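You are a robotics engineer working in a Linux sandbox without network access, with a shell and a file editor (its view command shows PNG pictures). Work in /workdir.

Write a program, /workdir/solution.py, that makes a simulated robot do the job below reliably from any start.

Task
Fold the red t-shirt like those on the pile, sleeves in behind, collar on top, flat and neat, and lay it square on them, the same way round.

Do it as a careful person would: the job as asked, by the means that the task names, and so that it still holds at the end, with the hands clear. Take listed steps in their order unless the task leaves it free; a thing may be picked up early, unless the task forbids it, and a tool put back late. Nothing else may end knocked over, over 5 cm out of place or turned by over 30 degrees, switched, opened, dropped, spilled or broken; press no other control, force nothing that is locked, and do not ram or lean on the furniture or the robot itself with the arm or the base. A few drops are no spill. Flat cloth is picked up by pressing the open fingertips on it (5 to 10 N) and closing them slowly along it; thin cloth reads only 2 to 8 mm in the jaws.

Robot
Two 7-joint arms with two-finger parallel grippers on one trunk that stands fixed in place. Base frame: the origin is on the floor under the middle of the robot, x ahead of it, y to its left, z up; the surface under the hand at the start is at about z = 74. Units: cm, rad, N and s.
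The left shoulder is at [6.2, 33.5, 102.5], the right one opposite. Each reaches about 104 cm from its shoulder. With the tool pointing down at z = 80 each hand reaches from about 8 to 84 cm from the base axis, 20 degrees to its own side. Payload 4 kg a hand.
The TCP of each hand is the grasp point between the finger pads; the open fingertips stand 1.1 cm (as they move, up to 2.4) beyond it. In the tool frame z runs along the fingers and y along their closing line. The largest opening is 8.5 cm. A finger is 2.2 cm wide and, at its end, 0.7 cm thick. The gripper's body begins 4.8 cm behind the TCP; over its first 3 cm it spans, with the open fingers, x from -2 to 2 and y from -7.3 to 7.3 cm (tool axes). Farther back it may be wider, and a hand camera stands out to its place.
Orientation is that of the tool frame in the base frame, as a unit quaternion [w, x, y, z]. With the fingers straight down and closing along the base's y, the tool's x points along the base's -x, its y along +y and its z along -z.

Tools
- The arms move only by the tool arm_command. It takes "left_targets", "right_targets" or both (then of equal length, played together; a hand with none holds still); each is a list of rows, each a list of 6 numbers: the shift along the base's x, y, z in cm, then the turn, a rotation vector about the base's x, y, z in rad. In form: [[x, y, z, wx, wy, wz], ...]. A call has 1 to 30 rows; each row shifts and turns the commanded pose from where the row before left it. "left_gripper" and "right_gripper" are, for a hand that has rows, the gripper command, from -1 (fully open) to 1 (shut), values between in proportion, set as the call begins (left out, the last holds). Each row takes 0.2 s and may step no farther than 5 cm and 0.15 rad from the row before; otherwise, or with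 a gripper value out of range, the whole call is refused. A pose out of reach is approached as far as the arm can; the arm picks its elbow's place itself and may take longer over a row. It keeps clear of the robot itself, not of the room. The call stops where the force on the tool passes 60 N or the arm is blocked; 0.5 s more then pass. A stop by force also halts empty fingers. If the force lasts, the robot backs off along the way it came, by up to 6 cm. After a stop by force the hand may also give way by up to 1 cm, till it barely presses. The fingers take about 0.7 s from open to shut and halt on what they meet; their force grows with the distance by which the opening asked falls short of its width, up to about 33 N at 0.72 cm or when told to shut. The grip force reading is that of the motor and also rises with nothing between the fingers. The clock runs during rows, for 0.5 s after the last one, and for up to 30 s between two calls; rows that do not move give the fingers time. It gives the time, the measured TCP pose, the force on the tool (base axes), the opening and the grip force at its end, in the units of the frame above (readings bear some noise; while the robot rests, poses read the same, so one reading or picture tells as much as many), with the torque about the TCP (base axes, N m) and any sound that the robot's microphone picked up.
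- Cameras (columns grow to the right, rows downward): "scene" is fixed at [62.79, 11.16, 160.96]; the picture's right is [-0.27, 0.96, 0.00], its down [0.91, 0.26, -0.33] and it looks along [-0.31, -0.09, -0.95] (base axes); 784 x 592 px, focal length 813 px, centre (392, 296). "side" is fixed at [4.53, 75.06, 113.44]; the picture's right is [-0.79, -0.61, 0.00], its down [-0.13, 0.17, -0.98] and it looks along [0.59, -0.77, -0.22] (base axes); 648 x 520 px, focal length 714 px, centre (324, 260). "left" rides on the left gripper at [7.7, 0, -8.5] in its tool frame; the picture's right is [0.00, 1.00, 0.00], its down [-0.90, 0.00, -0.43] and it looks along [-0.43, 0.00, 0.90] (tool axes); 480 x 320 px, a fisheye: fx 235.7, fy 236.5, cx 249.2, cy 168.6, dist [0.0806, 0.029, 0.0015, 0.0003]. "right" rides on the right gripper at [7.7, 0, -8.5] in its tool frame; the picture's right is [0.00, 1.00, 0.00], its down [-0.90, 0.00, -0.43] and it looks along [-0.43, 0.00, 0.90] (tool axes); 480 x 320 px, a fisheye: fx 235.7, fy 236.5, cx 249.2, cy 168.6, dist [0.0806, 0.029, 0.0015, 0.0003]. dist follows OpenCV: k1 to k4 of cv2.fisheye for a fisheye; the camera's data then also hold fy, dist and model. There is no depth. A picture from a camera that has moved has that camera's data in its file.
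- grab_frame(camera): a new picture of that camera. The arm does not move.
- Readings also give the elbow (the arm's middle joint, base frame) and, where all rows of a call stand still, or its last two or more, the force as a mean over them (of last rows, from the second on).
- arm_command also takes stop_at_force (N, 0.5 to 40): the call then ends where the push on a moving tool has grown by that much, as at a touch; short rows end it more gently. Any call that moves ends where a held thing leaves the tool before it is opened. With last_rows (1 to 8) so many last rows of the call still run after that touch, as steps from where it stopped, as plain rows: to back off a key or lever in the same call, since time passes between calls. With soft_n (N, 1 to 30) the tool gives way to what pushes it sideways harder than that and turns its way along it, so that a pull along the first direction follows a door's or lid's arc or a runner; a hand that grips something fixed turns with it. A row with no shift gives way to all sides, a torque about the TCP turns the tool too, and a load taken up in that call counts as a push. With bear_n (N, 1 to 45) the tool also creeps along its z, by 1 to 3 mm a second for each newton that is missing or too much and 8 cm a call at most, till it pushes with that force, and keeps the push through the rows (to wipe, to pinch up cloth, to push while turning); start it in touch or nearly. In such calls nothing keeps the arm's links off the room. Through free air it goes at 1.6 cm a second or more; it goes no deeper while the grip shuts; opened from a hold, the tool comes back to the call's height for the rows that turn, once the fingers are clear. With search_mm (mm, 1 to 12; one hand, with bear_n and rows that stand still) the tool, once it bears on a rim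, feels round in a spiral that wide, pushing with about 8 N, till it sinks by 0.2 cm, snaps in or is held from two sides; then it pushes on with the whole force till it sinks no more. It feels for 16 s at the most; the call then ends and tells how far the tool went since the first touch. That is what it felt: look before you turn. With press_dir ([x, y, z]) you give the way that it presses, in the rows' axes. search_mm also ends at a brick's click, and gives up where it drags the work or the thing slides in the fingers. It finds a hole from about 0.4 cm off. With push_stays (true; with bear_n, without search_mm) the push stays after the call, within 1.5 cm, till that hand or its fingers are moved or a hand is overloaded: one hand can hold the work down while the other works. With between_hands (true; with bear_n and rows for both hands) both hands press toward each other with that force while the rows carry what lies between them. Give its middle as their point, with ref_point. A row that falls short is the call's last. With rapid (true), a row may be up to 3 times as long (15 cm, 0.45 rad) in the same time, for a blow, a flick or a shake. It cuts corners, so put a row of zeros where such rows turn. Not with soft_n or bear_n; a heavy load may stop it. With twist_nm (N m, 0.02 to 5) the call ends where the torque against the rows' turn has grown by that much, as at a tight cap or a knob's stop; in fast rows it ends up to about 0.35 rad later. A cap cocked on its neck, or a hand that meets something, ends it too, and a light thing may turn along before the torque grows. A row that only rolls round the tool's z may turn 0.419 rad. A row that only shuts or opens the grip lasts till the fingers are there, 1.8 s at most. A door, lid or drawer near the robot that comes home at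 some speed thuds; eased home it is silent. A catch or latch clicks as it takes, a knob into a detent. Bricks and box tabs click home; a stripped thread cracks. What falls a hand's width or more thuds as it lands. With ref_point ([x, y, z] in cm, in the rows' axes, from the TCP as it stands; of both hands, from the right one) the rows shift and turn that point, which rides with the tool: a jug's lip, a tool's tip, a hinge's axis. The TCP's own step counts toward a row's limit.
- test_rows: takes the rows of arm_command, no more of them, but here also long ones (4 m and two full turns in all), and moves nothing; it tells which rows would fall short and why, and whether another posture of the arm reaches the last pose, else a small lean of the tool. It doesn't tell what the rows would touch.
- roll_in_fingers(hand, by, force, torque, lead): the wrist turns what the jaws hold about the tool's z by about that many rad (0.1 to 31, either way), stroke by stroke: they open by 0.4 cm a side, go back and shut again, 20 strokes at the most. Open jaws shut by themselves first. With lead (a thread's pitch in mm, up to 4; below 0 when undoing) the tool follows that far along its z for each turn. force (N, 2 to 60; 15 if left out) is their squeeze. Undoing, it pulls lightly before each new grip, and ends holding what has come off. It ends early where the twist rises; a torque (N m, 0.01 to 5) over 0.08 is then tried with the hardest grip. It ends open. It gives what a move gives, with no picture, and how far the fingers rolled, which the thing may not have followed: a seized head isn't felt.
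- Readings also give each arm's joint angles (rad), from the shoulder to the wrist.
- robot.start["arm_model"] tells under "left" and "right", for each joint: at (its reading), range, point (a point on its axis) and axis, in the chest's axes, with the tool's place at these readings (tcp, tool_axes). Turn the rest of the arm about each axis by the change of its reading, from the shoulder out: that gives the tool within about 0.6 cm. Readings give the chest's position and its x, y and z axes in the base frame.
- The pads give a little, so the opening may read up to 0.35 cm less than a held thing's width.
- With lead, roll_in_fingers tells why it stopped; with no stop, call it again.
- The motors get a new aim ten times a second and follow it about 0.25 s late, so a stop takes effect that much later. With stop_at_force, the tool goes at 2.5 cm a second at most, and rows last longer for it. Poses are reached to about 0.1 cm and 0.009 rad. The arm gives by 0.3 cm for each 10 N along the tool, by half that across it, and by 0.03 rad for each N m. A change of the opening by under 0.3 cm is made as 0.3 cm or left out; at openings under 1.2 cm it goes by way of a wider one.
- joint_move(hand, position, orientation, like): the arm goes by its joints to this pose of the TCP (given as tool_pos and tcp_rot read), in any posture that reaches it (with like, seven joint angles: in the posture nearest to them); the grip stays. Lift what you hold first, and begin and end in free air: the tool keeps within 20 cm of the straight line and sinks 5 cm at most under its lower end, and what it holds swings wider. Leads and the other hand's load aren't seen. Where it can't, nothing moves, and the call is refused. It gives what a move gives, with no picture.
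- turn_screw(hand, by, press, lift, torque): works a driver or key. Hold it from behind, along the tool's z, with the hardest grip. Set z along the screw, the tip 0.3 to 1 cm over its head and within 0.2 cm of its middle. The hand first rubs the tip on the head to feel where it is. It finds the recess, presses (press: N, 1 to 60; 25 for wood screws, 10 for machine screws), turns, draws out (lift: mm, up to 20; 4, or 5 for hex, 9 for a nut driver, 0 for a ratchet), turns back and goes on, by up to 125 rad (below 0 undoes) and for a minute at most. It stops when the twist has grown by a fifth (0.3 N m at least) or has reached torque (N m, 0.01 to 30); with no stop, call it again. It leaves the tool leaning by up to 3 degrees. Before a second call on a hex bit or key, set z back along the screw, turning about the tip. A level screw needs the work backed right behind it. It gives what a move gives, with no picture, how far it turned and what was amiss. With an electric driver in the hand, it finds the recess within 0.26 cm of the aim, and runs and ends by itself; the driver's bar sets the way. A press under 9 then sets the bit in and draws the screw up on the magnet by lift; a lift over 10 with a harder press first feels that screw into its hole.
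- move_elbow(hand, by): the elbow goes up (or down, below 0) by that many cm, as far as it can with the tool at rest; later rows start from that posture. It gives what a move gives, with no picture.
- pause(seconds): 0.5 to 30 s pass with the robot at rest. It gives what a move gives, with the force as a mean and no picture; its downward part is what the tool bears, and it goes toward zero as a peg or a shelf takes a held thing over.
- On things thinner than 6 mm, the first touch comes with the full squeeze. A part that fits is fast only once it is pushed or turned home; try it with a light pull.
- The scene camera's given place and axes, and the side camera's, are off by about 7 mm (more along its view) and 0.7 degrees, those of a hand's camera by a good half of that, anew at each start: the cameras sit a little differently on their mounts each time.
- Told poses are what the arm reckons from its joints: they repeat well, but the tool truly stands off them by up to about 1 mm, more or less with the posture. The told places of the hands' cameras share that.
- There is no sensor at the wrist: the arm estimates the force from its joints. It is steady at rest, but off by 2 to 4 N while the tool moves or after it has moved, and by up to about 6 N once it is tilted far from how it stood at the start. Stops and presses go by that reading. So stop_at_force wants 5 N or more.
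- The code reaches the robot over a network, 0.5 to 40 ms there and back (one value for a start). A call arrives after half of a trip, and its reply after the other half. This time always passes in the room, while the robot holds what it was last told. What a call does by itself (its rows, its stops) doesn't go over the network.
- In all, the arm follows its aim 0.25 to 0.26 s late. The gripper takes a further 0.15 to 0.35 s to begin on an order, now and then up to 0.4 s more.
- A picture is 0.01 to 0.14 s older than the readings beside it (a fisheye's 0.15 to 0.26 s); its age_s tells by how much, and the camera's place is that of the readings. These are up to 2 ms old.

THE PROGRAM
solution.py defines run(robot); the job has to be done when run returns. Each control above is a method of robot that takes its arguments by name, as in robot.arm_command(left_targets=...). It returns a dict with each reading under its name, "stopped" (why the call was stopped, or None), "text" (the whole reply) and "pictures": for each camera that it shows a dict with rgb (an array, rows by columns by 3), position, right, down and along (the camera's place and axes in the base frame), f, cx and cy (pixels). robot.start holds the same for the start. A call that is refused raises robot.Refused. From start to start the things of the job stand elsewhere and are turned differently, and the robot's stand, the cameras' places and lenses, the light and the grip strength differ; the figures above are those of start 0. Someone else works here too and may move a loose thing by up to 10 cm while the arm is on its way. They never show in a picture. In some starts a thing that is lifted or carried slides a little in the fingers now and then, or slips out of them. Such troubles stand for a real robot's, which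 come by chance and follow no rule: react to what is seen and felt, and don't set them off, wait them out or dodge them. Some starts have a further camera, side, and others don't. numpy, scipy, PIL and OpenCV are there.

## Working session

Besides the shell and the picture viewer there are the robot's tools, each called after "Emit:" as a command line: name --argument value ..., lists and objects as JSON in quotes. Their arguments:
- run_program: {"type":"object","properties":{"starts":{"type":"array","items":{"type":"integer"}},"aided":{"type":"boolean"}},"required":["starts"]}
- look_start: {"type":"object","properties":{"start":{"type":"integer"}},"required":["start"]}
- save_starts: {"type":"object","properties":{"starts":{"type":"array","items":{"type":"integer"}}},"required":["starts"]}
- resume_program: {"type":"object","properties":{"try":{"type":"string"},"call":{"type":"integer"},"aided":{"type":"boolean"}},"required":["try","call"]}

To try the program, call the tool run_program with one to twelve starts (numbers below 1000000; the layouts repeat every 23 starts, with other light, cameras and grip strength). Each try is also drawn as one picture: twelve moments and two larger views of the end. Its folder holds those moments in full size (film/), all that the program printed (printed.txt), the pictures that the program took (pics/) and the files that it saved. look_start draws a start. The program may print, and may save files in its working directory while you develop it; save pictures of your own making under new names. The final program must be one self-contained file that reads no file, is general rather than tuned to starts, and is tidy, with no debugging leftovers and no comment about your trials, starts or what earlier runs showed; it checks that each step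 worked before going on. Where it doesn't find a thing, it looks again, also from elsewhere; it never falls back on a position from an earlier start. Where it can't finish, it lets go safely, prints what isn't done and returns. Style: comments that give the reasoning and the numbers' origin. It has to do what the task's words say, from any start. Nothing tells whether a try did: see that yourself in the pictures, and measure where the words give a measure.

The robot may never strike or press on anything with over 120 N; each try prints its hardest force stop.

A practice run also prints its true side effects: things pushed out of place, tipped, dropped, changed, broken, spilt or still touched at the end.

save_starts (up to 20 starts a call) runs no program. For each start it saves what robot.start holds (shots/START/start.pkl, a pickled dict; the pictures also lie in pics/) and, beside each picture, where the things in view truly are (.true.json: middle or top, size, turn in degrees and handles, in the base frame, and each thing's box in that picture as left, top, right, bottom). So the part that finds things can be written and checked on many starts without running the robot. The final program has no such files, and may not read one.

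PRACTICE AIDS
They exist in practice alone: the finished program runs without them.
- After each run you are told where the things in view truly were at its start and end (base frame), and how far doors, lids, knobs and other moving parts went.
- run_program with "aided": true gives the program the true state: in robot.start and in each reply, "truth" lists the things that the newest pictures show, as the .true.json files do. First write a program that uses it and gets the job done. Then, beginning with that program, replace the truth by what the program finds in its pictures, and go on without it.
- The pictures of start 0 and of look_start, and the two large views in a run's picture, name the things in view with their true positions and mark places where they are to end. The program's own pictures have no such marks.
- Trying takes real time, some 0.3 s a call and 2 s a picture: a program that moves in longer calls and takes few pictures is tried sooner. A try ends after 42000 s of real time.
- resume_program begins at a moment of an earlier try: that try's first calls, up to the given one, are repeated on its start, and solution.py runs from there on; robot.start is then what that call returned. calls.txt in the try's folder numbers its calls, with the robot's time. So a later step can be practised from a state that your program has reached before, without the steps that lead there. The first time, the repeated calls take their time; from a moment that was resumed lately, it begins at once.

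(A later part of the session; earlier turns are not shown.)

Emit:
run_program --starts '[276,279,280,281,282,283,284,285,287,292,293,297]' --aided true

```text
start 276: the program ran to its end; ended at 443 s after 329 calls; force stops 0; side effects: none; picture: runs/024_start276/film.png
truly, at the start (base frame, cm): red t-shirt middle [53.6, 7.7, 76.6], its own corners (two of the hem, then the upper outer ends) [[55.2, 6.7, 74.1], [53.0, 13.0, 74.1], [51.5, 16.9, 74.5], [58.7, -0.8, 74.1]], the middle of its top edge [55.7, 19.0, 74.1], 24% lying open; folded teal t-shirt middle [58.6, -20.1, 77.1], turned -97.0 degrees; folded grey t-shirt middle [59.6, -20.5, 75.0], turned -100.0 degrees
truly, at the end (base frame, cm): red t-shirt middle [56.5, -18.0, 79.4], its own corners (two of the hem, then the upper outer ends) [[67.0, -14.4, 78.5], [55.5, -9.3, 74.2], [55.6, -24.8, 78.2], [54.5, -14.6, 78.6]], the middle of its top edge [69.3, -19.5, 78.3], 31% lying open; folded teal t-shirt middle [58.7, -20.1, 77.1], turned -97.0 degrees; folded grey t-shirt middle [59.7, -20.5, 75.0], turned -100.0 degrees
Done: the red shirt lies folded on the pile.

start 279: the program ran to its end; ended at 465 s after 342 calls; force stops 0; side effects: none; picture: runs/024_start279/film.png
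truly, at the start (base frame, cm): red t-shirt middle [51.0, -0.8, 76.6], its own corners (two of the hem, then the upper outer ends) [[52.8, -1.4, 74.1], [49.3, 4.3, 74.1], [47.1, 7.8, 74.5], [57.8, -8.0, 74.1]], the middle of its top edge [50.8, 10.7, 74.1], 24% lying open; folded teal t-shirt middle [47.5, -30.7, 77.1], turned -92.0 degrees; folded grey t-shirt middle [48.5, -30.6, 75.0], turned -95.0 degrees
truly, at the end (base frame, cm): red t-shirt middle [46.3, -29.8, 79.2], its own corners (two of the hem, then the upper outer ends) [[53.8, -25.0, 79.0], [52.3, -34.1, 79.0], [51.0, -26.0, 79.5], [51.4, -30.9, 78.7]], the middle of its top edge [58.2, -31.2, 78.3], 31% lying open; folded teal t-shirt middle [47.5, -30.7, 77.1], turned -92.0 degrees; folded grey t-shirt middle [48.5, -30.6, 75.0], turned -95.0 degrees
Done: the red shirt lies folded on the pile.

start 280: the program ran to its end; ended at 482 s after 336 calls; force stops 0; side effects: none; picture: runs/024_start280/film.png
truly, at the start (base frame, cm): red t-shirt middle [65.4, 2.2, 76.6], its own corners (two of the hem, then the upper outer ends) [[67.0, 1.2, 74.1], [64.8, 7.5, 74.1], [63.3, 11.5, 74.5], [70.5, -6.3, 74.1]], the middle of its top edge [67.5, 13.5, 74.1], 24% lying open; folded teal t-shirt middle [57.3, -22.4, 77.1], turned -76.0 degrees; folded grey t-shirt middle [58.3, -21.2, 75.0], turned -78.0 degrees
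truly, at the end (base frame, cm): red t-shirt middle [55.9, -21.8, 79.2], its own corners (two of the hem, then the upper outer ends) [[60.4, -14.2, 79.2], [61.6, -22.0, 79.4], [60.0, -17.9, 79.2], [60.2, -22.6, 79.8]], the middle of its top edge [68.1, -19.6, 78.3], 31% lying open; folded teal t-shirt middle [57.3, -22.4, 77.1], turned -76.0 degrees; folded grey t-shirt middle [58.3, -21.2, 75.0], turned -78.0 degrees
Done: the red shirt lies folded on the pile.

start 281: the program ran to its end; ended at 442 s after 334 calls; force stops 0; side effects: none; picture: runs/024_start281/film.png
truly, at the start (base frame, cm): red t-shirt middle [59.5, 2.8, 76.6], its own corners (two of the hem, then the upper outer ends) [[61.2, 2.0, 74.1], [58.3, 8.0, 74.1], [56.5, 11.8, 74.5], [65.4, -5.1, 74.1]], the middle of its top edge [60.5, 14.3, 74.1], 24% lying open; folded teal t-shirt middle [51.6, -26.6, 77.1], turned -116.0 degrees; folded grey t-shirt middle [52.5, -26.2, 75.0], turned -119.0 degrees
truly, at the end (base frame, cm): red t-shirt middle [48.4, -25.9, 79.6], its own corners (two of the hem, then the upper outer ends) [[46.0, -35.3, 78.6], [51.9, -32.6, 78.6], [44.4, -29.2, 78.9], [49.7, -16.2, 78.2]], the middle of its top edge [60.3, -28.0, 78.4], 28% lying open; folded teal t-shirt middle [51.6, -26.6, 77.1], turned -116.0 degrees; folded grey t-shirt middle [52.5, -26.2, 75.0], turned -119.0 degrees
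Done: the red shirt lies folded on the pile.

start 282: the program ran to its end; ended at 434 s after 330 calls; force stops 0; side effects: none; picture: runs/024_start282/film.png
truly, at the start (base frame, cm): red t-shirt middle [56.3, 5.3, 76.6], its own corners (two of the hem, then the upper outer ends) [[58.1, 4.7, 74.1], [54.4, 10.3, 74.1], [52.1, 13.8, 74.5], [63.2, -1.7, 74.1]], the middle of its top edge [55.7, 16.8, 74.1], 24% lying open; folded teal t-shirt middle [48.2, -31.2, 77.1], turned -61.0 degrees; folded grey t-shirt middle [48.8, -30.7, 75.0], turned -64.0 degrees
truly, at the end (base frame, cm): red t-shirt middle [47.3, -30.7, 79.3], its own corners (two of the hem, then the upper outer ends) [[51.6, -22.0, 79.0], [56.1, -28.8, 80.0], [48.9, -25.9, 79.1], [48.7, -31.4, 79.4]], the middle of its top edge [57.9, -27.6, 79.9], 29% lying open; folded teal t-shirt middle [48.2, -31.2, 77.1], turned -61.0 degrees; folded grey t-shirt middle [48.8, -30.7, 75.0], turned -64.0 degrees
Done: the red shirt lies folded on the pile.

start 283: the program ran to its end; ended at 430 s after 332 calls; force stops 0; side effects: none; picture: runs/024_start283/film.png
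truly, at the start (base frame, cm): red t-shirt middle [62.1, -3.6, 76.6], its own corners (two of the hem, then the upper outer ends) [[64.0, -4.0, 74.1], [59.9, 1.3, 74.1], [57.2, 4.5, 74.5], [69.6, -10.0, 74.1]], the middle of its top edge [60.6, 7.8, 74.1], 24% lying open; folded teal t-shirt middle [61.3, -37.2, 77.1], turned -69.0 degrees; folded grey t-shirt middle [62.1, -36.3, 75.0], turned -71.0 degrees
truly, at the end (base frame, cm): red t-shirt middle [59.7, -38.0, 79.5], its own corners (two of the hem, then the upper outer ends) [[64.8, -41.5, 78.3], [67.7, -37.3, 78.6], [57.4, -37.5, 78.2], [57.9, -33.1, 78.3]], the middle of its top edge [70.1, -31.8, 78.4], 29% lying open; folded teal t-shirt middle [61.3, -37.2, 77.1], turned -69.0 degrees; folded grey t-shirt middle [62.1, -36.3, 75.0], turned -71.0 degrees
Done: the red shirt lies folded on the pile.

start 284: the program ran to its end; ended at 447 s after 338 calls; force stops 0; side effects: none; picture: runs/024_start284/film.png
truly, at the start (base frame, cm): red t-shirt middle [49.0, 16.3, 76.6], its own corners (two of the hem, then the upper outer ends) [[50.7, 15.6, 74.1], [47.5, 21.4, 74.1], [45.4, 25.1, 74.5], [55.3, 8.7, 74.1]], the middle of its top edge [49.3, 27.8, 74.1], 24% lying open; folded teal t-shirt middle [47.2, -29.7, 77.1], turned -96.0 degrees; folded grey t-shirt middle [48.2, -30.0, 75.0], turned -99.0 degrees
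truly, at the end (base frame, cm): red t-shirt middle [44.6, -32.0, 78.9], its own corners (two of the hem, then the upper outer ends) [[45.2, -39.0, 77.8], [50.8, -36.6, 78.9], [41.9, -34.8, 78.6], [48.3, -20.6, 77.6]], the middle of its top edge [57.1, -33.8, 78.3], 35% lying open; folded teal t-shirt middle [47.2, -29.7, 77.1], turned -96.0 degrees; folded grey t-shirt middle [48.2, -30.0, 75.0], turned -99.0 degrees
Done: the red shirt lies folded on the pile.

start 285: the program ran to its end; ended at 456 s after 340 calls; force stops 0; side effects: none; picture: runs/024_start285/film.png
truly, at the start (base frame, cm): red t-shirt middle [63.3, -2.1, 76.6], its own corners (two of the hem, then the upper outer ends) [[64.7, -3.4, 74.1], [63.8, 3.2, 74.1], [63.2, 7.4, 74.5], [66.5, -11.5, 74.1]], the middle of its top edge [67.8, 8.5, 74.1], 24% lying open; folded teal t-shirt middle [53.2, -34.7, 77.1], turned -102.0 degrees; folded grey t-shirt middle [54.1, -34.8, 75.0], turned -104.0 degrees
truly, at the end (base frame, cm): red t-shirt middle [52.0, -34.3, 79.2], its own corners (two of the hem, then the upper outer ends) [[62.6, -28.8, 78.9], [59.5, -39.1, 79.0], [56.1, -31.5, 79.1], [49.9, -36.9, 78.7]], the middle of its top edge [62.9, -36.4, 78.3], 30% lying open; folded teal t-shirt middle [53.2, -34.7, 77.1], turned -102.0 degrees; folded grey t-shirt middle [54.1, -34.8, 75.0], turned -105.0 degrees
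Done: the red shirt lies folded on the pile.

start 287: the program ran to its end; ended at 443 s after 331 calls; force stops 0; side effects: none; picture: runs/024_start287/film.png
truly, at the start (base frame, cm): red t-shirt middle [56.4, 1.4, 76.6], its own corners (two of the hem, then the upper outer ends) [[58.3, 1.5, 74.1], [52.9, 5.3, 74.1], [49.4, 7.7, 74.5], [65.5, -2.6, 74.1]], the middle of its top edge [51.7, 11.8, 74.1], 24% lying open; folded teal t-shirt middle [60.3, -34.7, 77.1], turned -122.0 degrees; folded grey t-shirt middle [61.2, -34.5, 75.0], turned -125.0 degrees
truly, at the end (base frame, cm): red t-shirt middle [59.6, -34.4, 79.3], its own corners (two of the hem, then the upper outer ends) [[71.4, -33.6, 79.2], [63.8, -41.7, 78.9], [64.4, -33.3, 79.1], [59.2, -33.1, 78.6]], the middle of its top edge [68.6, -40.0, 78.6], 29% lying open; folded teal t-shirt middle [60.3, -34.7, 77.1], turned -122.0 degrees; folded grey t-shirt middle [61.2, -34.5, 75.0], turned -125.0 degrees
Done: the red shirt lies folded on the pile.

start 292: the program ran to its end; ended at 426 s after 329 calls; force stops 0; side effects: none; picture: runs/024_start292/film.png
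truly, at the start (base frame, cm): red t-shirt middle [48.8, -16.9, 76.6], its own corners (two of the hem, then the upper outer ends) [[50.7, -17.3, 74.1], [46.6, -12.0, 74.1], [44.0, -8.7, 74.5], [56.3, -23.4, 74.1]], the middle of its top edge [47.4, -5.5, 74.1], 24% lying open; folded teal t-shirt middle [54.8, -57.4, 77.1], turned -62.0 degrees; folded grey t-shirt middle [55.4, -56.9, 75.0], turned -64.0 degrees
truly, at the end (base frame, cm): red t-shirt middle [53.8, -57.7, 79.2], its own corners (two of the hem, then the upper outer ends) [[57.3, -47.7, 79.0], [61.4, -58.5, 79.2], [55.2, -53.0, 79.1], [58.3, -57.2, 78.6]], the middle of its top edge [64.6, -53.2, 78.3], 31% lying open; folded teal t-shirt middle [54.8, -57.4, 77.1], turned -62.0 degrees; folded grey t-shirt middle [55.4, -56.9, 75.0], turned -64.0 degrees
Done: the red shirt lies folded on the pile.

start 293: the program ran to its end; ended at 433 s after 333 calls; force stops 0; side effects: none; picture: runs/024_start293/film.png
truly, at the start (base frame, cm): red t-shirt middle [60.9, 1.7, 76.6], its own corners (two of the hem, then the upper outer ends) [[62.8, 1.3, 74.1], [58.6, 6.5, 74.1], [56.0, 9.8, 74.5], [68.5, -4.7, 74.1]], the middle of its top edge [59.3, 13.1, 74.1], 24% lying open; folded teal t-shirt middle [52.2, -29.2, 77.1], turned -70.0 degrees; folded grey t-shirt middle [53.1, -28.2, 75.0], turned -73.0 degrees
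truly, at the end (base frame, cm): red t-shirt middle [50.4, -30.2, 79.3], its own corners (two of the hem, then the upper outer ends) [[58.0, -31.6, 78.3], [60.8, -31.3, 79.2], [50.6, -33.8, 78.6], [48.5, -23.9, 78.6]], the middle of its top edge [60.4, -24.1, 78.3], 31% lying open; folded teal t-shirt middle [52.2, -29.2, 77.1], turned -70.0 degrees; folded grey t-shirt middle [53.1, -28.2, 75.0], turned -73.0 degrees
Done: the red shirt lies folded on the pile.

start 297: the program ran to its end; ended at 462 s after 336 calls; force stops 0; side effects: none; picture: runs/024_start297/film.png
truly, at the start (base frame, cm): red t-shirt middle [52.0, -8.0, 76.6], its own corners (two of the hem, then the upper outer ends) [[53.7, -8.8, 74.1], [50.5, -2.9, 74.1], [48.5, 0.8, 74.5], [58.3, -15.6, 74.1]], the middle of its top edge [52.4, 3.5, 74.1], 24% lying open; folded teal t-shirt middle [45.1, -38.9, 77.1], turned -82.0 degrees; folded grey t-shirt middle [46.3, -37.9, 75.0], turned -85.0 degrees
truly, at the end (base frame, cm): red t-shirt middle [44.0, -38.8, 79.3], its own corners (two of the hem, then the upper outer ends) [[51.7, -31.5, 79.0], [52.5, -39.2, 79.3], [44.1, -37.5, 79.0], [43.9, -42.1, 79.0]], the middle of its top edge [55.5, -38.2, 78.3], 29% lying open; folded teal t-shirt middle [45.1, -38.9, 77.1], turned -82.0 degrees; folded grey t-shirt middle [46.3, -37.9, 75.0], turned -85.0 degrees
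Done: the red shirt lies folded on the pile.
```

```bash
cd /workdir; for d in runs/024_start*; do echo $d $(grep -h "^layout" $d/log.txt) $(grep -h "^END" $d/log.txt); grep -h "= trial\|MISHAP\|SOFT\|### real" $d/log.txt | grep -v "force on the tool\|push on" | cut -c1-150; done
```

```text
runs/024_start276 layout 0 {'ASIDE': -1.2, 'ORDER': [0, 1, 2, 3, 4, 5, 0]} END real 9345
   = trial 0 over [6.25, 6.21] hem u [3.44, 3.89] w [0.64, 0.4] [0.6, 0.4] z [4.0, 3.7]
   = trial 1 over [5.79, 6.84] hem u [3.14, 3.4] w [0.8, 0.36] [0.72, 0.36] z [2.7, 1.4]
   = trial 2 over [5.16, 7.89] hem u [3.41, 3.85] w [0.84, 0.36] [0.8, 0.36] z [3.5, 1.3]
   = trial 3 over [5.05, 8.02] hem u [3.72, 3.97] w [0.72, 0.4] [0.68, 0.4] z [3.5, 1.3]
   = trial 4 over [4.55, 7.93] hem u [3.49, 3.81] w [0.84, 0.44] [0.8, 0.44] z [4.8, 1.3]
   = trial 5 over [4.92, 8.6] hem u [3.51, 4.01] w [0.84, 0.44] [0.84, 0.44] z [3.8, 1.3]
### real 0
SOFT the folded shirt is not of the pile's size
runs/024_start279 layout 3 {'ASIDE': 1.2, 'ORDER': [1, 2, 3, 4, 5, 0, 1]} END real 9714
   = trial 1 over [6.88, 6.74] hem u [2.34, 2.13] w [0.4, 0.68] [0.4, 0.65] z [2.1, 3.0]
   = trial 2 over [6.82, 6.36] hem u [2.4, 1.95] w [0.79, 0.72] [0.72, 0.68] z [3.0, 3.2]
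   = trial 3 over [6.49, 5.97] hem u [2.59, 1.81] w [0.79, 0.79] [0.72, 0.76] z [3.6, 3.8]
   = trial 4 over [5.72, 6.25] hem u [2.29, 1.63] w [0.79, 0.68] [0.79, 0.68] z [3.9, 3.9]
   = trial 5 over [5.57, 6.35] hem u [2.22, 1.16] w [0.76, 0.52] [0.68, 0.49] z [3.7, 3.7]
   = trial 0 over [5.37, 6.65] hem u [2.12, 0.74] w [0.68, 0.49] [0.65, 0.49] z [4.4, 4.4]
### real 1
runs/024_start280 layout 4 {'ASIDE': -1.2, 'ORDER': [2, 3, 4, 5, 0, 1, 2]} END real 10006
   = trial 2 over [5.09, 8.19] hem u [1.99, 1.09] w [1.0, 0.72] [1.0, 0.68] z [4.0, 2.2]
   = trial 3 over [4.63, 8.49] hem u [1.44, 0.4] w [0.8, 0.72] [0.72, 0.64] z [4.1, 2.3]
   = trial 4 over [3.76, 8.21] hem u [1.38, 0.24] w [0.88, 0.76] [0.84, 0.76] z [5.1, 2.6]
   = trial 5 over [3.7, 8.39] hem u [1.12, -0.22] w [0.8, 0.64] [0.76, 0.52] z [4.9, 3.0]
   = trial 0 over [3.7, 8.54] hem u [1.0, -0.16] w [0.8, 0.56] [0.76, 0.52] z [4.4, 3.5]
   = trial 1 over [3.17, 8.68] hem u [0.98, 0.55] w [0.88, 0.6] [0.8, 0.56] z [5.2, 3.1]
### real 2
runs/024_start281 layout 5 {'ASIDE': 1.2, 'ORDER': [3, 4, 5, 0, 1, 2, 3]} END real 8418
   = trial 3 over [6.47, 5.62] hem u [3.17, 1.92] w [0.72, 0.36] [0.48, 0.32] z [2.4, 3.1]
   = trial 4 over [6.88, 5.09] hem u [3.37, 1.59] w [0.64, 0.6] [0.56, 0.56] z [2.3, 3.1]
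   = trial 5 over [6.44, 5.39] hem u [3.13, 1.09] w [0.64, 0.52] [0.48, 0.48] z [2.8, 3.7]
   = trial 0 over [6.68, 5.18] hem u [3.0, 0.93] w [0.4, 0.52] [0.36, 0.52] z [1.1, 3.2]
   = trial 1 over [7.42, 5.7] hem u [3.33, 0.76] w [0.44, 0.6] [0.4, 0.56] z [1.1, 2.8]
   = trial 2 over [8.4, 5.41] hem u [3.62, 0.7] w [0.68, 0.8] [0.52, 0.76] z [1.1, 2.9]
### real 3
SOFT the folded shirt is not square
SOFT the folded shirt is not of the pile's size
runs/024_start282 layout 6 {'ASIDE': -1.2, 'ORDER': [4, 5, 0, 1, 2, 3, 4]} END real 8795
   = trial 4 over [5.25, 8.59] hem u [3.09, 3.93] w [1.04, 0.68] [0.92, 0.65] z [4.2, 3.7]
   = trial 5 over [4.61, 8.23] hem u [2.76, 3.55] w [0.95, 0.68] [0.88, 0.65] z [4.4, 3.8]
   = trial 0 over [4.79, 7.55] hem u [2.52, 3.31] w [0.71, 0.59] [0.68, 0.59] z [4.3, 4.2]
   = trial 1 over [4.56, 7.61] hem u [2.44, 3.35] w [0.8, 0.65] [0.71, 0.59] z [4.0, 3.8]
   = trial 2 over [4.23, 7.52] hem u [2.46, 3.45] w [0.88, 0.71] [0.8, 0.65] z [4.6, 3.2]
   = trial 3 over [4.18, 7.26] hem u [2.48, 3.33] w [0.83, 0.71] [0.8, 0.68] z [4.6, 3.5]
### real 4
runs/024_start283 layout 7 {'ASIDE': 1.2, 'ORDER': [5, 0, 1, 2, 3, 4, 5]} END real 9070
   = trial 5 over [7.0, 6.48] hem u [3.53, 3.37] w [0.48, 0.36] [0.45, 0.36] z [1.2, 2.6]
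   = trial 0 over [7.53, 6.17] hem u [3.96, 3.28] w [0.51, 0.45] [0.48, 0.45] z [1.2, 2.9]
   = trial 1 over [8.3, 7.02] hem u [4.07, 2.87] w [0.51, 0.48] [0.48, 0.48] z [1.2, 2.4]
   = trial 2 over [9.07, 7.24] hem u [4.04, 2.49] w [0.63, 0.63] [0.48, 0.51] z [1.2, 1.8]
   = trial 3 over [8.28, 6.67] hem u [3.9, 2.26] w [0.63, 0.63] [0.6, 0.63] z [1.1, 2.4]
   = trial 4 over [7.95, 6.86] hem u [3.86, 2.31] w [0.81, 0.69] [0.75, 0.63] z [1.1, 2.8]
### real 5
runs/024_start284 layout 8 {'ASIDE': 1.2, 'ORDER': [0, 5, 4, 3, 2, 1, 0]} END real 9305
   = trial 0 over [6.79, 6.14] hem u [1.64, 2.21] w [0.41, 0.57] [0.41, 0.57] z [0.9, 2.0]
   = trial 5 over [7.9, 5.77] hem u [2.19, 2.19] w [0.41, 0.68] [0.41, 0.65] z [1.0, 2.0]
   = trial 4 over [7.82, 5.8] hem u [2.22, 1.9] w [0.73, 0.89] [0.65, 0.84] z [3.7, 3.7]
   = trial 3 over [7.2, 5.81] hem u [2.87, 1.63] w [0.65, 0.84] [0.51, 0.81] z [1.5, 3.2]
   = trial 2 over [8.45, 5.91] hem u [3.1, 1.72] w [0.49, 0.92] [0.49, 0.89] z [1.4, 3.3]
   = trial 1 over [8.79, 5.88] hem u [3.38, 1.59] w [0.51, 0.89] [0.49, 0.84] z [1.3, 2.6]
SOFT the folded shirt is not of the pile's size
### real 0
SOFT the folded shirt is not square
SOFT the folded shirt is not of the pile's size
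SOFT the shirt does not lie square on the pile
runs/024_start285 layout 9 {'ASIDE': -1.2, 'ORDER': [1, 0, 5, 4, 3, 2, 1]} END real 9685
   = trial 1 over [5.03, 6.29] hem u [4.03, 3.86] w [0.69, 0.73] [0.63, 0.69] z [3.8, 3.8]
   = trial 0 over [4.47, 6.35] hem u [3.94, 3.49] w [0.59, 0.53] [0.59, 0.53] z [4.4, 4.0]
   = trial 5 over [4.27, 6.96] hem u [3.37, 3.11] w [0.4, 0.49] [0.4, 0.43] z [4.2, 3.4]
   = trial 4 over [3.94, 6.91] hem u [3.61, 3.5] w [0.73, 0.53] [0.63, 0.49] z [4.4, 2.9]
   = trial 3 over [3.71, 6.32] hem u [3.82, 3.24] w [0.79, 0.63] [0.73, 0.59] z [4.8, 3.5]
   = trial 2 over [3.69, 6.53] hem u [3.85, 3.34] w [0.89, 0.69] [0.79, 0.63] z [4.7, 3.2]
### real 1
runs/024_start287 layout 11 {'ASIDE': 1.2, 'ORDER': [2, 1, 0, 5, 4, 3, 2]} END real 9604
   = trial 2 over [6.05, 6.45] hem u [3.91, 4.22] w [0.84, 0.71] [0.76, 0.63] z [3.1, 3.4]
   = trial 1 over [5.66, 6.07] hem u [3.19, 3.17] w [0.71, 0.67] [0.67, 0.63] z [3.7, 3.6]
   = trial 0 over [5.38, 6.17] hem u [3.27, 2.94] w [0.53, 0.57] [0.53, 0.57] z [4.1, 4.3]
   = trial 5 over [5.17, 6.19] hem u [2.91, 2.57] w [0.63, 0.63] [0.61, 0.61] z [3.8, 3.5]
   = trial 4 over [4.87, 6.49] hem u [2.98, 1.75] w [0.67, 0.63] [0.67, 0.63] z [4.4, 3.8]
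   = trial 3 over [4.5, 6.26] hem u [3.07, 1.81] w [0.71, 0.67] [0.63, 0.63] z [4.2, 3.7]
### real 2
runs/024_start292 layout 16 {'ASIDE': -1.2, 'ORDER': [3, 2, 1, 0, 5, 4, 3]} END real 8278
   = trial 3 over [5.24, 6.11] hem u [2.67, 3.4] w [0.75, 0.83] [0.73, 0.81] z [3.6, 4.1]
   = trial 2 over [4.84, 6.26] hem u [2.22, 2.79] w [0.75, 0.88] [0.73, 0.88] z [4.2, 3.7]
   = trial 1 over [4.25, 6.44] hem u [2.53, 2.27] w [0.73, 0.68] [0.68, 0.6] z [4.2, 3.6]
   = trial 0 over [3.66, 6.65] hem u [2.38, 1.74] w [0.68, 0.52] [0.65, 0.52] z [4.6, 4.6]
   = trial 5 over [3.6, 6.81] hem u [2.56, 1.76] w [0.81, 0.65] [0.73, 0.47] z [4.5, 4.1]
   = trial 4 over [3.25, 6.62] hem u [2.71, 1.67] w [0.75, 0.65] [0.75, 0.6] z [5.5, 3.5]
### real 3
runs/024_start293 layout 17 {'ASIDE': 1.2, 'ORDER': [4, 3, 2, 1, 0, 5, 4]} END real 8193
   = trial 4 over [7.47, 6.8] hem u [3.63, 3.09] w [0.53, 0.68] [0.53, 0.65] z [1.0, 2.2]
   = trial 3 over [7.67, 6.04] hem u [4.09, 3.01] w [0.65, 0.72] [0.61, 0.68] z [1.0, 2.4]
   = trial 2 over [8.39, 5.85] hem u [4.35, 3.06] w [0.65, 0.68] [0.65, 0.68] z [1.0, 2.6]
SOFT the folded shirt is not of the pile's size
   = trial 1 over [9.33, 5.52] hem u [4.36, 2.97] w [0.68, 0.65] [0.65, 0.61] z [1.2, 2.6]
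SOFT the folded shirt is not of the pile's size
   = trial 0 over [9.65, 5.4] hem u [4.34, 3.03] w [0.53, 0.57] [0.53, 0.53] z [1.3, 2.5]
SOFT the folded shirt is not of the pile's size
   = trial 5 over [10.67, 5.37] hem u [4.39, 3.02] w [0.61, 0.42] [0.61, 0.42] z [1.0, 2.3]
SOFT the folded shirt is not of the pile's size
### real 4
SOFT the folded shirt is not of the pile's size
SOFT the shirt does not lie square on the pile
runs/024_start297 layout 21 {'ASIDE': -1.2, 'ORDER': [5, 4, 3, 2, 1, 0, 5]} END real 9021
   = trial 5 over [5.52, 6.64] hem u [3.65, 3.78] w [0.76, 0.63] [0.53, 0.48] z [2.8, 2.5]
   = trial 4 over [5.17, 6.66] hem u [3.41, 3.88] w [0.76, 0.88] [0.67, 0.8] z [3.8, 3.0]
   = trial 3 over [4.72, 7.14] hem u [3.19, 3.38] w [0.8, 0.71] [0.71, 0.48] z [3.8, 2.8]
   = trial 2 over [4.5, 7.32] hem u [3.27, 3.53] w [0.92, 0.63] [0.84, 0.57] z [4.2, 2.5]
   = trial 1 over [4.3, 7.45] hem u [3.44, 3.16] w [0.84, 0.53] [0.71, 0.48] z [4.1, 3.3]
   = trial 0 over [4.18, 7.72] hem u [3.47, 3.2] w [0.67, 0.53] [0.63, 0.44] z [4.5, 4.2]
### real 5
```

```bash
cd /workdir; cat w/sheet.py; cat w/crop.py; ls runs/024_start283 | sort -V | tr '\n' ' '; for d in runs/024_start*; do echo $d; grep -h "= swing\|= packet" $d/log.txt | head -2 | cut -c1-260; done
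```

```text
import sys,glob,cv2,numpy as np,os
# sheet.py out cols w h files...
out,cols,w,h=sys.argv[1],int(sys.argv[2]),int(sys.argv[3]),int(sys.argv[4])
ims=[]
for f in sys.argv[5:]:
    im=cv2.imread(f); k=min(w/im.shape[1],h/im.shape[0]); im=cv2.resize(im,None,fx=k,fy=k,interpolation=cv2.INTER_AREA if k<1 else cv2.INTER_CUBIC)
    o=np.zeros((h,w,3),np.uint8); o[:im.shape[0],:im.shape[1]]=im[:h,:w]
    p=f.split('/'); cv2.putText(o,(p[1] if len(p)>2 else '')+' '+p[-1][:-4],(3,14),0,0.45,(0,255,255),1); ims.append(o)
while len(ims)%cols: ims.append(0*ims[0])
cv2.imwrite(out,np.vstack([np.hstack(ims[i:i+cols]) for i in range(0,len(ims),cols)]))
import sys,cv2,numpy as np
# crop.py out cols size files... : crops round the red area
out,cols,S=sys.argv[1],int(sys.argv[2]),int(sys.argv[3])
ims=[]
for f in sys.argv[4:]:
    im=cv2.imread(f); b,g,r=[im[...,i].astype(float)+4 for i in range(3)]
    m=((np.log(r*b/g/g)>0.3)&(np.log(r/g)>0.45)).astype(np.uint8); m=cv2.morphologyEx(m,cv2.MORPH_OPEN,np.ones((5,5),np.uint8))
    n,lab,st,_=cv2.connectedComponentsWithStats(m)
    if n>1:
        x,y,w,h,_=st[1+np.argmax(st[1:,4])]; s=int(max(w,h)*1.25)+10; cx,cy=x+w//2,y+h//2
        p=cv2.copyMakeBorder(im,s,s,s,s,0); im=p[cy+s-s//2:cy+s+s//2,cx+s-s//2:cx+s+s//2]
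    o=cv2.resize(im,(S,S),interpolation=cv2.INTER_CUBIC)
    p=f.split('/'); cv2.putText(o,(p[1] if len(p)>2 else '').replace('_start','/')+' '+p[-1][:-4],(3,14),0,0.45,(0,255,255),1); ims.append(o)
while len(ims)%cols: ims.append(0*ims[0])
cv2.imwrite(out,np.vstack([np.hstack(ims[i:i+cols]) for i in range(0,len(ims),cols)]))
calls.txt d01_survey.png d02_pile.png d03_shirt_fetch_back.png d04_pinch_draw_out.png d05_pinch_draw_out.png d06_shirt_lay_by_corners.png d07_pinch_lay_by_corners.png d08_shirt_lay_by_corners.png d09_pile.png d10_pinch_lay_by_hem.png d11_shirt_lay_by_hem.png d12_shirt_lay_by_hem.png d13_pinch_take_side.png d14_led_take_side_scene.jpg d15_led_take_side_side.jpg d16_led_take_side_scene.jpg d17_led_take_side_side.jpg d18_shirt_take_side.png d19_take_side_scene.jpg d20_take_side_side.jpg d21_pinch_take_side.png d22_led_take_side_scene.jpg d23_led_take_side_side.jpg d24_led_take_side_scene.jpg d25_led_take_side_side.jpg d26_shirt_take_side.png d27_take_side_scene.jpg d28_take_side_side.jpg d29_pinch_take_side.png d30_led_take_side_scene.jpg d31_led_take_side_side.jpg d32_shirt_take_side.png d33_take_side_scene.jpg d34_take_side_side.jpg d35_pinch_fold_in_half.png d36_led_fold_in_half_scene.jpg d37_led_fold_in_half_side.jpg d38_led_fold_in_half_scene.jpg d39_led_fold_in_half_side.jpg d40_led_fold_in_half_scene.jpg d41_led_fold_in_half_side.jpg d42_pile.png d43_shirt_fold_in_half.png d44_packet_scene.jpg d45_packet_side.jpg d46_trial5_left.jpg d46_trial5_left.pkl d47_trial5_right.jpg d47_trial5_right.pkl d48_trial5_scene.jpg d49_trial5_side.jpg d50_shirt_fold_in_half.png d51_packet_scene.jpg d52_packet_side.jpg d53_trial0_left.jpg d53_trial0_left.pkl d54_trial0_right.jpg d54_trial0_right.pkl d55_trial0_scene.jpg d56_trial0_side.jpg d57_shirt_fold_in_half.png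 d58_packet_scene.jpg d59_packet_side.jpg d60_trial1_left.jpg d60_trial1_left.pkl d61_trial1_right.jpg d61_trial1_right.pkl d62_trial1_scene.jpg d63_trial1_side.jpg d64_shirt_fold_in_half.png d65_packet_scene.jpg d66_packet_side.jpg d67_trial2_left.jpg d67_trial2_left.pkl d68_trial2_right.jpg d68_trial2_right.pkl d69_trial2_scene.jpg d70_trial2_side.jpg d71_shirt_fold_in_half.png d72_packet_scene.jpg d73_packet_side.jpg d74_trial3_left.jpg d74_trial3_left.pkl d75_trial3_right.jpg d75_trial3_right.pkl d76_trial3_scene.jpg d77_trial3_side.jpg d78_shirt_fold_in_half.png d79_packet_scene.jpg d80_packet_side.jpg d81_trial4_left.jpg d81_trial4_left.pkl d82_trial4_right.jpg d82_trial4_right.pkl d83_trial4_scene.jpg d84_trial4_side.jpg d85_shirt_fold_in_half.png d86_packet_scene.jpg d87_packet_side.jpg d88_led_lay_on_pile_scene.jpg d89_led_lay_on_pile_side.jpg d90_led_lay_on_pile_scene.jpg d91_led_lay_on_pile_side.jpg d92_led_lay_on_pile_scene.jpg d93_led_lay_on_pile_side.jpg d94_relief.png d95_result.png d96_result_scene.jpg d97_result_side.jpg film film.png log.txt pics printed.txt solution.py runs/024_start276
   = swing -0.11 place [45.18, 9.5, 0.84] TRUTH c[[56.6, 26.2, 75.1], [60.5, 21.9, 75.3], [47.6, 16.7, 75.1], [52.2, 12.7, 75.4]] n[52.1, 17.9, 82.2] open 0.29 top 83.1
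   = packet [54.88, 19.49, 0.85] size 22.41 19.16 misfit 0.21 edges [9.8, 9.7, 9.8, 9.1] [9.6, 9.4, 9.6, 8.9] TRUTH c[[57.4, 27.4, 74.9], [62.6, 23.4, 74.9], [52.4, 21.5, 75.2], [57.4, 18.1, 75.1]] n[62.3, 26.9, 74.2] open 0.28 top 78.1
runs/024_start279
   = swing 3.31 place [52.5, 2.22, 0.64] TRUTH c[[63.1, 18.5, 75.1], [67.1, 13.4, 75.7], [56.3, 12.9, 77.7], [63.3, 7.4, 76.2]] n[59.4, 8.9, 82.9] open 0.28 top 83.6
   = packet [61.78, 13.01, 0.8] size 22.84 19.75 misfit 0.21 edges [10.1, 9.5, 9.4, 9.6] [8.5, 9.9, 9.9, 9.3] TRUTH c[[64.2, 19.5, 74.9], [68.4, 15.1, 75.2], [60.3, 19.3, 75.5], [66.8, 13.7, 74.8]] n[68.9, 21.2, 74.2] open 0.3 top 77.1
runs/024_start280
   = swing 2.4 place [52.34, 5.56, 0.72] TRUTH c[[62.3, 22.6, 75.1], [66.6, 17.2, 76.3], [57.6, 16.1, 77.8], [62.4, 10.2, 76.2]] n[60.7, 11.6, 81.5] open 0.27 top 83.5
   = packet [62.42, 16.84, 0.84] size 23.24 18.59 misfit 0.31 edges [7.9, 9.4, 9.4, 9.5] [9.2, 9.3, 9.2, 8.9] TRUTH c[[63.2, 24.0, 74.9], [66.4, 19.9, 74.7], [62.2, 22.3, 75.3], [67.0, 16.4, 75.6]] n[70.4, 24.5, 74.2] open 0.29 top 77.5
runs/024_start281
   = swing 1.03 place [46.57, 10.93, 0.82] TRUTH c[[56.8, 28.2, 75.1], [61.7, 22.2, 75.8], [50.4, 21.7, 76.1], [49.5, 15.7, 74.9]] n[52.0, 19.7, 82.2] open 0.29 top 83.6
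   = packet [55.53, 22.32, 0.85] size 22.53 19.33 misfit 0.3 edges [9.3, 9.5, 9.8, 9.5] [8.1, 9.8, 9.7, 9.3] TRUTH c[[58.1, 29.7, 74.9], [62.7, 24.0, 75.1], [54.4, 27.4, 75.8], [54.1, 21.8, 74.9]] n[61.0, 31.5, 74.2] open 0.29 top 77.3
runs/024_start282
   = swing -0.11 place [51.63, 3.18, 0.57] TRUTH c[[66.0, 15.4, 75.3], [68.9, 11.5, 75.9], [56.4, 11.7, 76.0], [57.6, 3.6, 74.9]] n[60.1, 6.9, 82.4] open 0.29 top 84.0
   = packet [63.26, 9.64, 0.51] size 22.65 19.1 misfit 0.27 edges [9.1, 9.5, 9.4, 9.8] [9.1, 9.6, 9.5, 9.5] TRUTH c[[67.4, 16.7, 74.9], [70.6, 12.7, 75.5], [63.2, 15.3, 75.3], [63.6, 7.3, 74.9]] n[72.9, 14.2, 74.2] open 0.29 top 77.5
runs/024_start283
   = swing -0.91 place [53.14, -4.88, 0.75] TRUTH c[[65.8, 10.6, 75.8], [70.5, 4.2, 76.5], [54.9, 4.4, 76.5], [57.9, -1.3, 74.5]] n[59.8, 2.7, 81.9] open 0.3 top 83.3
   = packet [63.16, 4.68, 0.61] size 21.32 19.67 misfit 0.27 edges [9.7, 9.8, 10.0, 9.8] [10.0, 10.1, 9.9, 9.4] TRUTH c[[68.5, 11.5, 75.1], [71.9, 6.4, 75.5], [61.2, 9.8, 75.6], [62.7, 3.2, 74.5]] n[70.9, 11.5, 74.7] open 0.29 top 77.7
runs/024_start284
   = swing 2.63 place [52.1, 3.86, 0.73] TRUTH c[[61.5, 20.4, 75.3], [66.6, 16.4, 75.1], [56.1, 13.3, 76.4], [61.4, 11.2, 77.0]] n[58.6, 10.4, 82.4] open 0.28 top 83.6
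   = packet [60.52, 15.73, 0.73] size 22.98 19.44 misfit 0.21 edges [9.8, 9.5, 9.4, 9.4] [8.3, 9.8, 9.8, 9.4] TRUTH c[[62.8, 21.4, 74.9], [67.4, 17.1, 74.9], [59.9, 19.3, 75.2], [65.3, 17.7, 75.0]] n[68.8, 22.4, 74.2] open 0.29 top 77.7
runs/024_start285
   = swing -1.83 place [55.19, -1.22, 0.74] TRUTH c[[67.4, 14.2, 75.8], [72.0, 8.6, 75.9], [59.2, 7.4, 75.9], [62.4, -0.8, 75.2]] n[63.5, 5.7, 81.7] open 0.29 top 82.7
   = packet [67.42, 6.98, 0.87] size 22.62 19.39 misfit 0.35 edges [9.3, 9.6, 9.4, 9.4] [9.6, 9.5, 9.6, 9.4] TRUTH c[[69.2, 15.9, 74.9], [74.9, 10.9, 75.4], [66.3, 11.1, 75.1], [68.8, 2.7, 74.9]] n[74.7, 14.3, 74.2] open 0.28 top 77.5
runs/024_start287
   = swing 0.0 place [50.79, 2.32, 0.7] TRUTH c[[62.7, 19.0, 75.2], [68.4, 13.1, 75.7], [52.7, 9.5, 75.8], [54.4, 4.9, 74.5]] n[56.8, 10.4, 82.0] open 0.31 top 83.4
   = packet [60.72, 12.05, 0.66] size 21.93 20.52 misfit 0.21 edges [9.7, 10.2, 10.3, 9.8] [10.4, 10.3, 10.0, 9.6] TRUTH c[[65.0, 20.2, 75.0], [70.0, 14.2, 75.2], [60.5, 16.0, 75.1], [58.5, 9.9, 74.5]] n[68.2, 18.7, 74.5] open 0.3 top 77.6
runs/024_start292
   = swing 0.34 place [56.04, -2.47, 0.72] TRUTH c[[67.2, 14.4, 75.0], [72.9, 8.7, 75.8], [59.3, 5.5, 75.7], [63.1, -0.5, 75.4]] n[64.0, 2.4, 81.2] open 0.3 top 83.8
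   = packet [66.72, 7.71, 0.77] size 23.28 19.52 misfit 0.23 edges [9.3, 9.9, 9.7, 9.5] [9.6, 9.7, 9.6, 9.7] TRUTH c[[68.1, 15.5, 74.9], [74.2, 10.2, 75.4], [65.6, 12.3, 75.2], [70.3, 6.5, 74.7]] n[75.1, 15.2, 74.2] open 0.31 top 77.0
runs/024_start293
   = swing -0.69 place [54.15, 4.25, 0.66] TRUTH c[[67.3, 18.9, 75.8], [70.3, 12.6, 76.1], [58.4, 14.5, 75.9], [60.0, 8.8, 75.0]] n[61.7, 11.2, 82.1] open 0.29 top 82.6
   = packet [65.34, 13.69, 0.54] size 21.35 20.49 misfit 0.22 edges [10.3, 10.2, 10.1, 10.3] [10.3, 10.4, 10.3, 10.0] TRUTH c[[71.0, 20.4, 75.0], [73.8, 14.7, 74.8], [64.7, 18.7, 75.6], [65.0, 12.8, 75.1]] n[73.3, 19.5, 74.8] open 0.29 top 77.5
runs/024_start297
   = swing 0.11 place [53.06, -0.8, 0.73] TRUTH c[[65.2, 15.4, 75.5], [69.3, 10.2, 76.2], [57.8, 4.0, 75.0], [60.6, 0.7, 74.9]] n[60.8, 6.3, 81.9] open 0.28 top 82.7
   = packet [64.31, 9.1, 0.8] size 22.65 18.85 misfit 0.28 edges [9.3, 9.5, 9.6, 9.3] [9.1, 9.3, 9.4, 9.3] TRUTH c[[66.8, 17.2, 74.9], [71.5, 12.8, 75.1], [64.2, 9.0, 74.9], [66.3, 5.3, 74.8]] n[72.5, 15.7, 74.2] open 0.29 top 77.5
```

```bash
cd /workdir; cat > w/h8.py <<'EOF'
import sys,glob,re,json,numpy as np
U=lambda a:np.array([np.cos(a),np.sin(a)])
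def sf(p,x): d=np.array(x)[...,:2]-p[:2]; return np.stack([d@U(p[2]),d@U(p[2]+np.pi/2)],-1)
def tr(l): return np.array(json.loads(re.search(r'c(\[\[.*?\]\])',l)[1])),np.array(json.loads(re.search(r' n(\[.*?\])',l)[1]))
for d in sorted(sum([glob.glob('runs/%s_start*'%b) for b in sys.argv[1:]],[])):
    L=open(d+'/log.txt').read().split('\n'); A=re.search(r"'ASIDE': ([-\d.]+)",'\n'.join(L)); A=float(A[1]) if A else 0
    for i,l in enumerate(L):
        if l.startswith('   = swing'):
            pl=[x for x in L[:i] if x.startswith('   = place')][-1]; pk=next((x for x in L[i:] if x.startswith('   = packet')),None)
            if not pk: continue
            p0=np.array(json.loads(re.search(r'place (\[.*?\])',pl)[1])); c0,n0=tr(pl)
            ch=[x for x in L[:i] if x.startswith('choice')][-1].split()[1]
            e=[np.array(json.loads(x)) for x in re.findall(r'\[[^\[\]]*\]',pl.split('edges')[1].split('TRUTH')[0])]
            c1,n1=tr(l); c2,n2=tr(pk); p2=np.array(json.loads(re.search(r'packet (\[.*?\])',pk)[1]))
            h0,h1,h2=(sf(p0,c[:2]).mean(0) for c in (c0,c1,c2)); m=float(l.split()[2])
            axis=h0[1]-(e[0][0]-e[1][0])/2      # hem corners' mean, off the strip's middle
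            lower=sf(p2,c2[:2]).mean(0)[1]-axis
            print(d[5:].replace('_start','/'),'A',A,'pull',ch,'meas %.1f true %.1f later %.1f'%(m,h1[1]-h0[1],h2[1]-h0[1]),'| u moved %.1f %.1f'%(h1[0]-h0[0],h2[0]-h0[0]),'| in packet: lower %.1f neck %.1f (strip %.1f) diff %.1f'%(lower,sf(p2,n2)[1],sf(p0,n0)[1],sf(p2,n2)[1]-lower),'hem w %.1f'%(e[0][0]+e[1][0]),'u0 %.1f sh %.1f %.1f'%(e[0][2]+e[1][2],e[0][4]+e[1][4],e[0][5]+e[1][5]),'pk',re.search(r'size (\S+ \S+)',pk)[1])
EOF
python3 w/h8.py 024
f=""; for s in 283 284 293 276; do d=runs/024_start$s; f="$f $(ls $d/d*packet_scene.jpg | sort -V | head -1) $(ls $d/d*trial*_scene.jpg | sort -V | head -1) $(ls $d/d*trial*_side.jpg 2>/dev/null| sort -V | head -1)"; done; python3 w/crop.py w/s.png 3 420 $f
```

```text
024/276 A -1.2 pull 16 meas -0.1 true -0.0 later -0.2 | u moved -17.2 -15.3 | in packet: lower 0.2 neck -0.7 (strip 1.0) diff -0.9 hem w 17.8 u0 17.5 sh 17.4 17.5 pk 22.41 19.16
024/279 A 1.2 pull 12 meas 3.3 true 2.5 later 2.8 | u moved -14.4 -12.6 | in packet: lower -1.2 neck 0.6 (strip 0.8) diff 1.8 hem w 17.9 u0 18.8 sh 18.8 19.3 pk 22.84 19.75
024/280 A -1.2 pull 20 meas 2.4 true 2.7 later 4.0 | u moved -22.1 -20.5 | in packet: lower 2.0 neck -0.8 (strip 0.1) diff -2.8 hem w 17.6 u0 17.7 sh 17.9 18.0 pk 23.24 18.59
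024/281 A 1.2 pull 12 meas 1.0 true 1.1 later 1.4 | u moved -13.4 -11.4 | in packet: lower -0.1 neck 1.9 (strip 0.9) diff 2.0 hem w 18.5 u0 18.4 sh 18.3 18.2 pk 22.53 19.33
024/282 A -1.2 pull 12 meas -0.1 true -0.1 later 0.1 | u moved -13.6 -11.6 | in packet: lower 1.5 neck -0.7 (strip -0.5) diff -2.2 hem w 16.4 u0 18.4 sh 18.3 18.5 pk 22.65 19.1
024/283 A 1.2 pull 16 meas -0.9 true -1.0 later -1.3 | u moved -17.3 -14.7 | in packet: lower -0.2 neck 1.2 (strip -0.6) diff 1.4 hem w 18.1 u0 18.9 sh 18.9 18.6 pk 21.32 19.67
024/284 A 1.2 pull 12 meas 2.6 true 2.2 later 2.1 | u moved -14.1 -12.8 | in packet: lower -1.0 neck -0.6 (strip -0.6) diff 0.4 hem w 18.2 u0 18.4 sh 18.5 18.9 pk 22.98 19.44
024/285 A -1.2 pull 16 meas -1.8 true -1.6 later -1.8 | u moved -17.5 -14.4 | in packet: lower -0.5 neck -0.8 (strip 0.4) diff -0.3 hem w 18.5 u0 18.2 sh 18.0 18.2 pk 22.62 19.39
024/287 A 1.2 pull 12 meas 0.0 true -0.1 later -0.5 | u moved -12.9 -10.7 | in packet: lower -0.8 neck 0.7 (strip 0.1) diff 1.5 hem w 19.4 u0 18.4 sh 18.4 18.1 pk 21.93 20.52
024/292 A -1.2 pull 0 meas 0.3 true 0.2 later 0.5 | u moved -1.2 0.5 | in packet: lower -0.1 neck -0.5 (strip 0.1) diff -0.4 hem w 19.4 u0 18.5 sh 18.2 18.3 pk 23.28 19.52
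024/293 A 1.2 pull 12 meas -0.7 true -0.5 later -1.3 | u moved -13.5 -9.6 | in packet: lower -0.8 neck 0.9 (strip -0.3) diff 1.7 hem w 18.2 u0 18.9 sh 19.0 19.3 pk 21.35 20.49
024/297 A -1.2 pull 4 meas 0.1 true 0.1 later 0.4 | u moved -5.5 -2.6 | in packet: lower 0.2 neck -1.3 (strip 0.5) diff -1.4 hem w 18.3 u0 17.6 sh 17.2 17.1 pk 22.65 18.85
```

View /workdir/w/s.png

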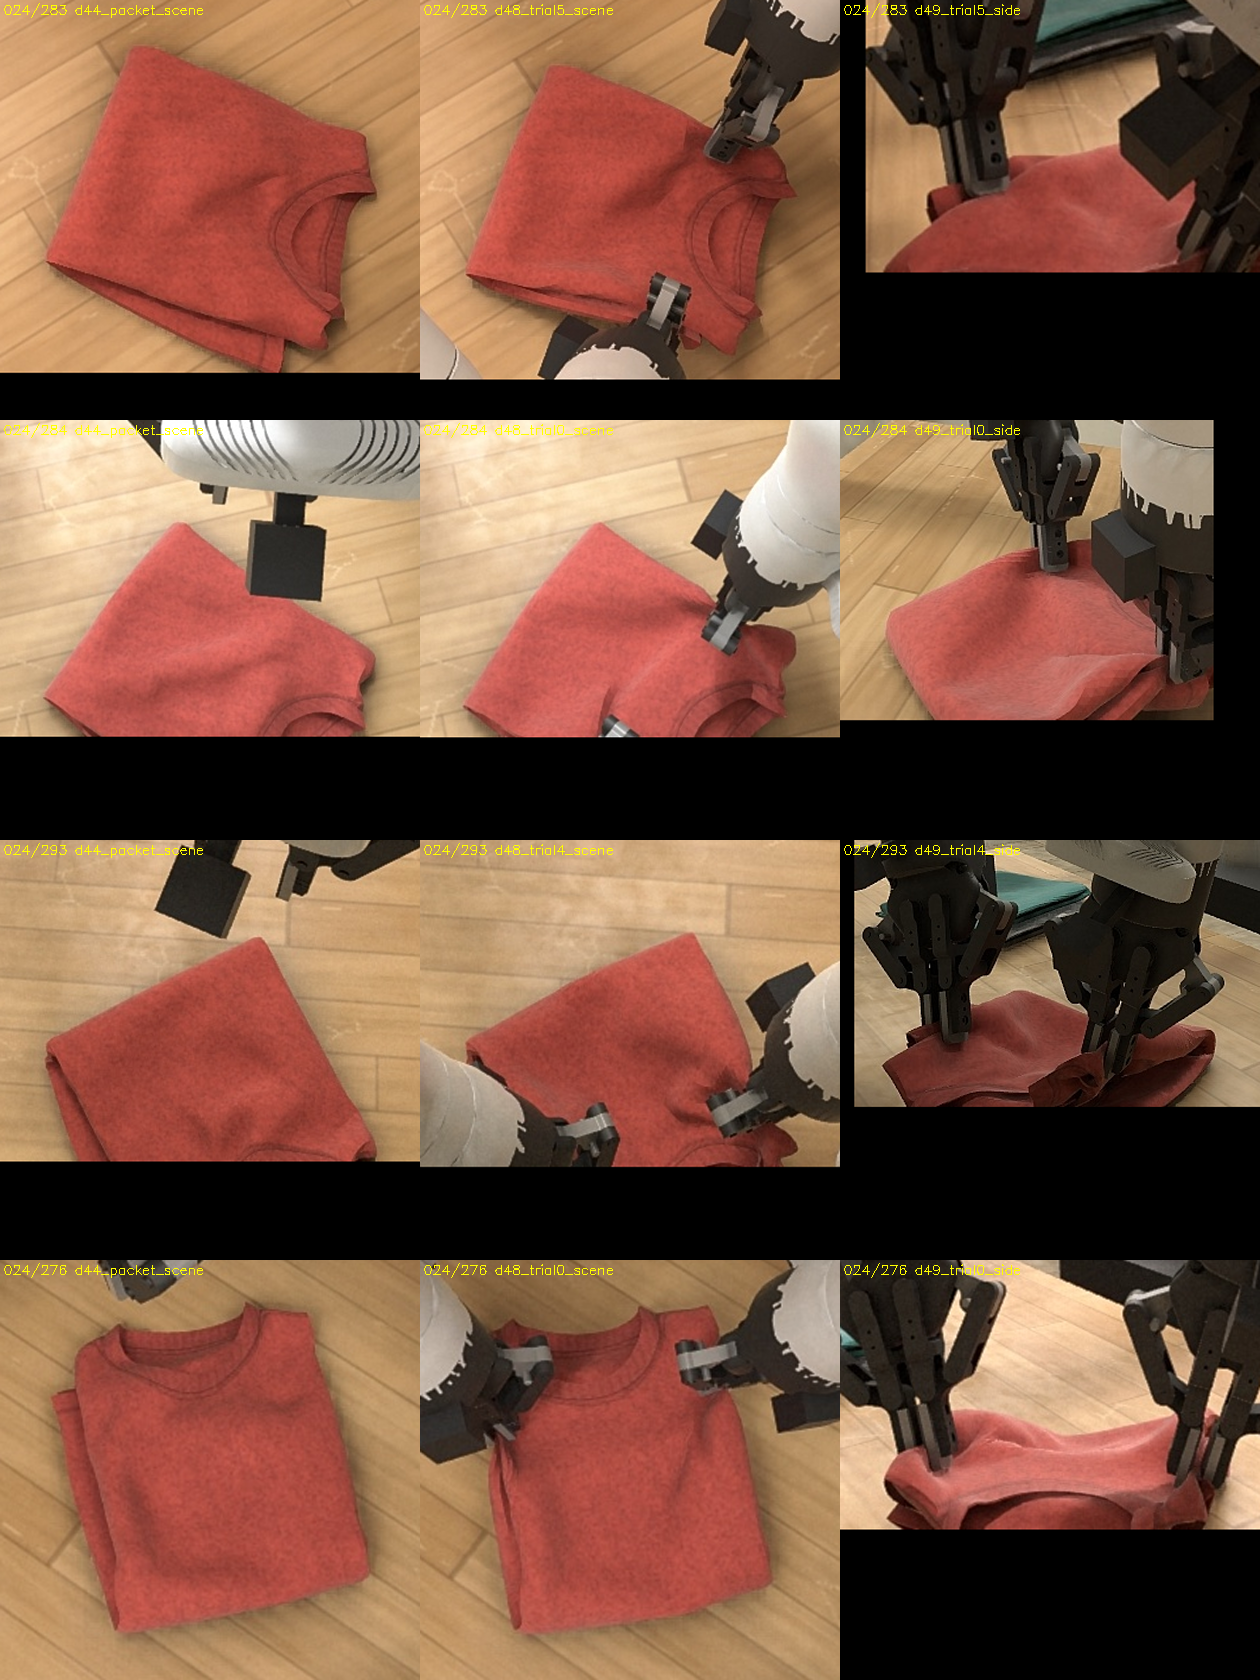

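```bash
cd /workdir; g(){ ls runs/024_start$1/d*trial$2_$3.jpg | sort -V | head -1; }; python3 w/sheet.py w/s.png 4 420 280 $(g 283 5 left) $(g 284 0 left) $(g 293 4 left) $(g 276 1 right) $(g 281 0 left) $(g 284 5 left) $(g 293 3 left) $(g 276 2 right)  $(g 279 2 left) $(g 284 4 left) $(g 287 2 left) $(g 276 0 right) $(g 281 3 left) $(g 282 4 right) $(g 280 2 right) $(g 297 5 right) $(g 285 1 right) $(g 292 3 right) $(g 279 1 left) $(g 292 3 left)
```

```text
(no output)
```

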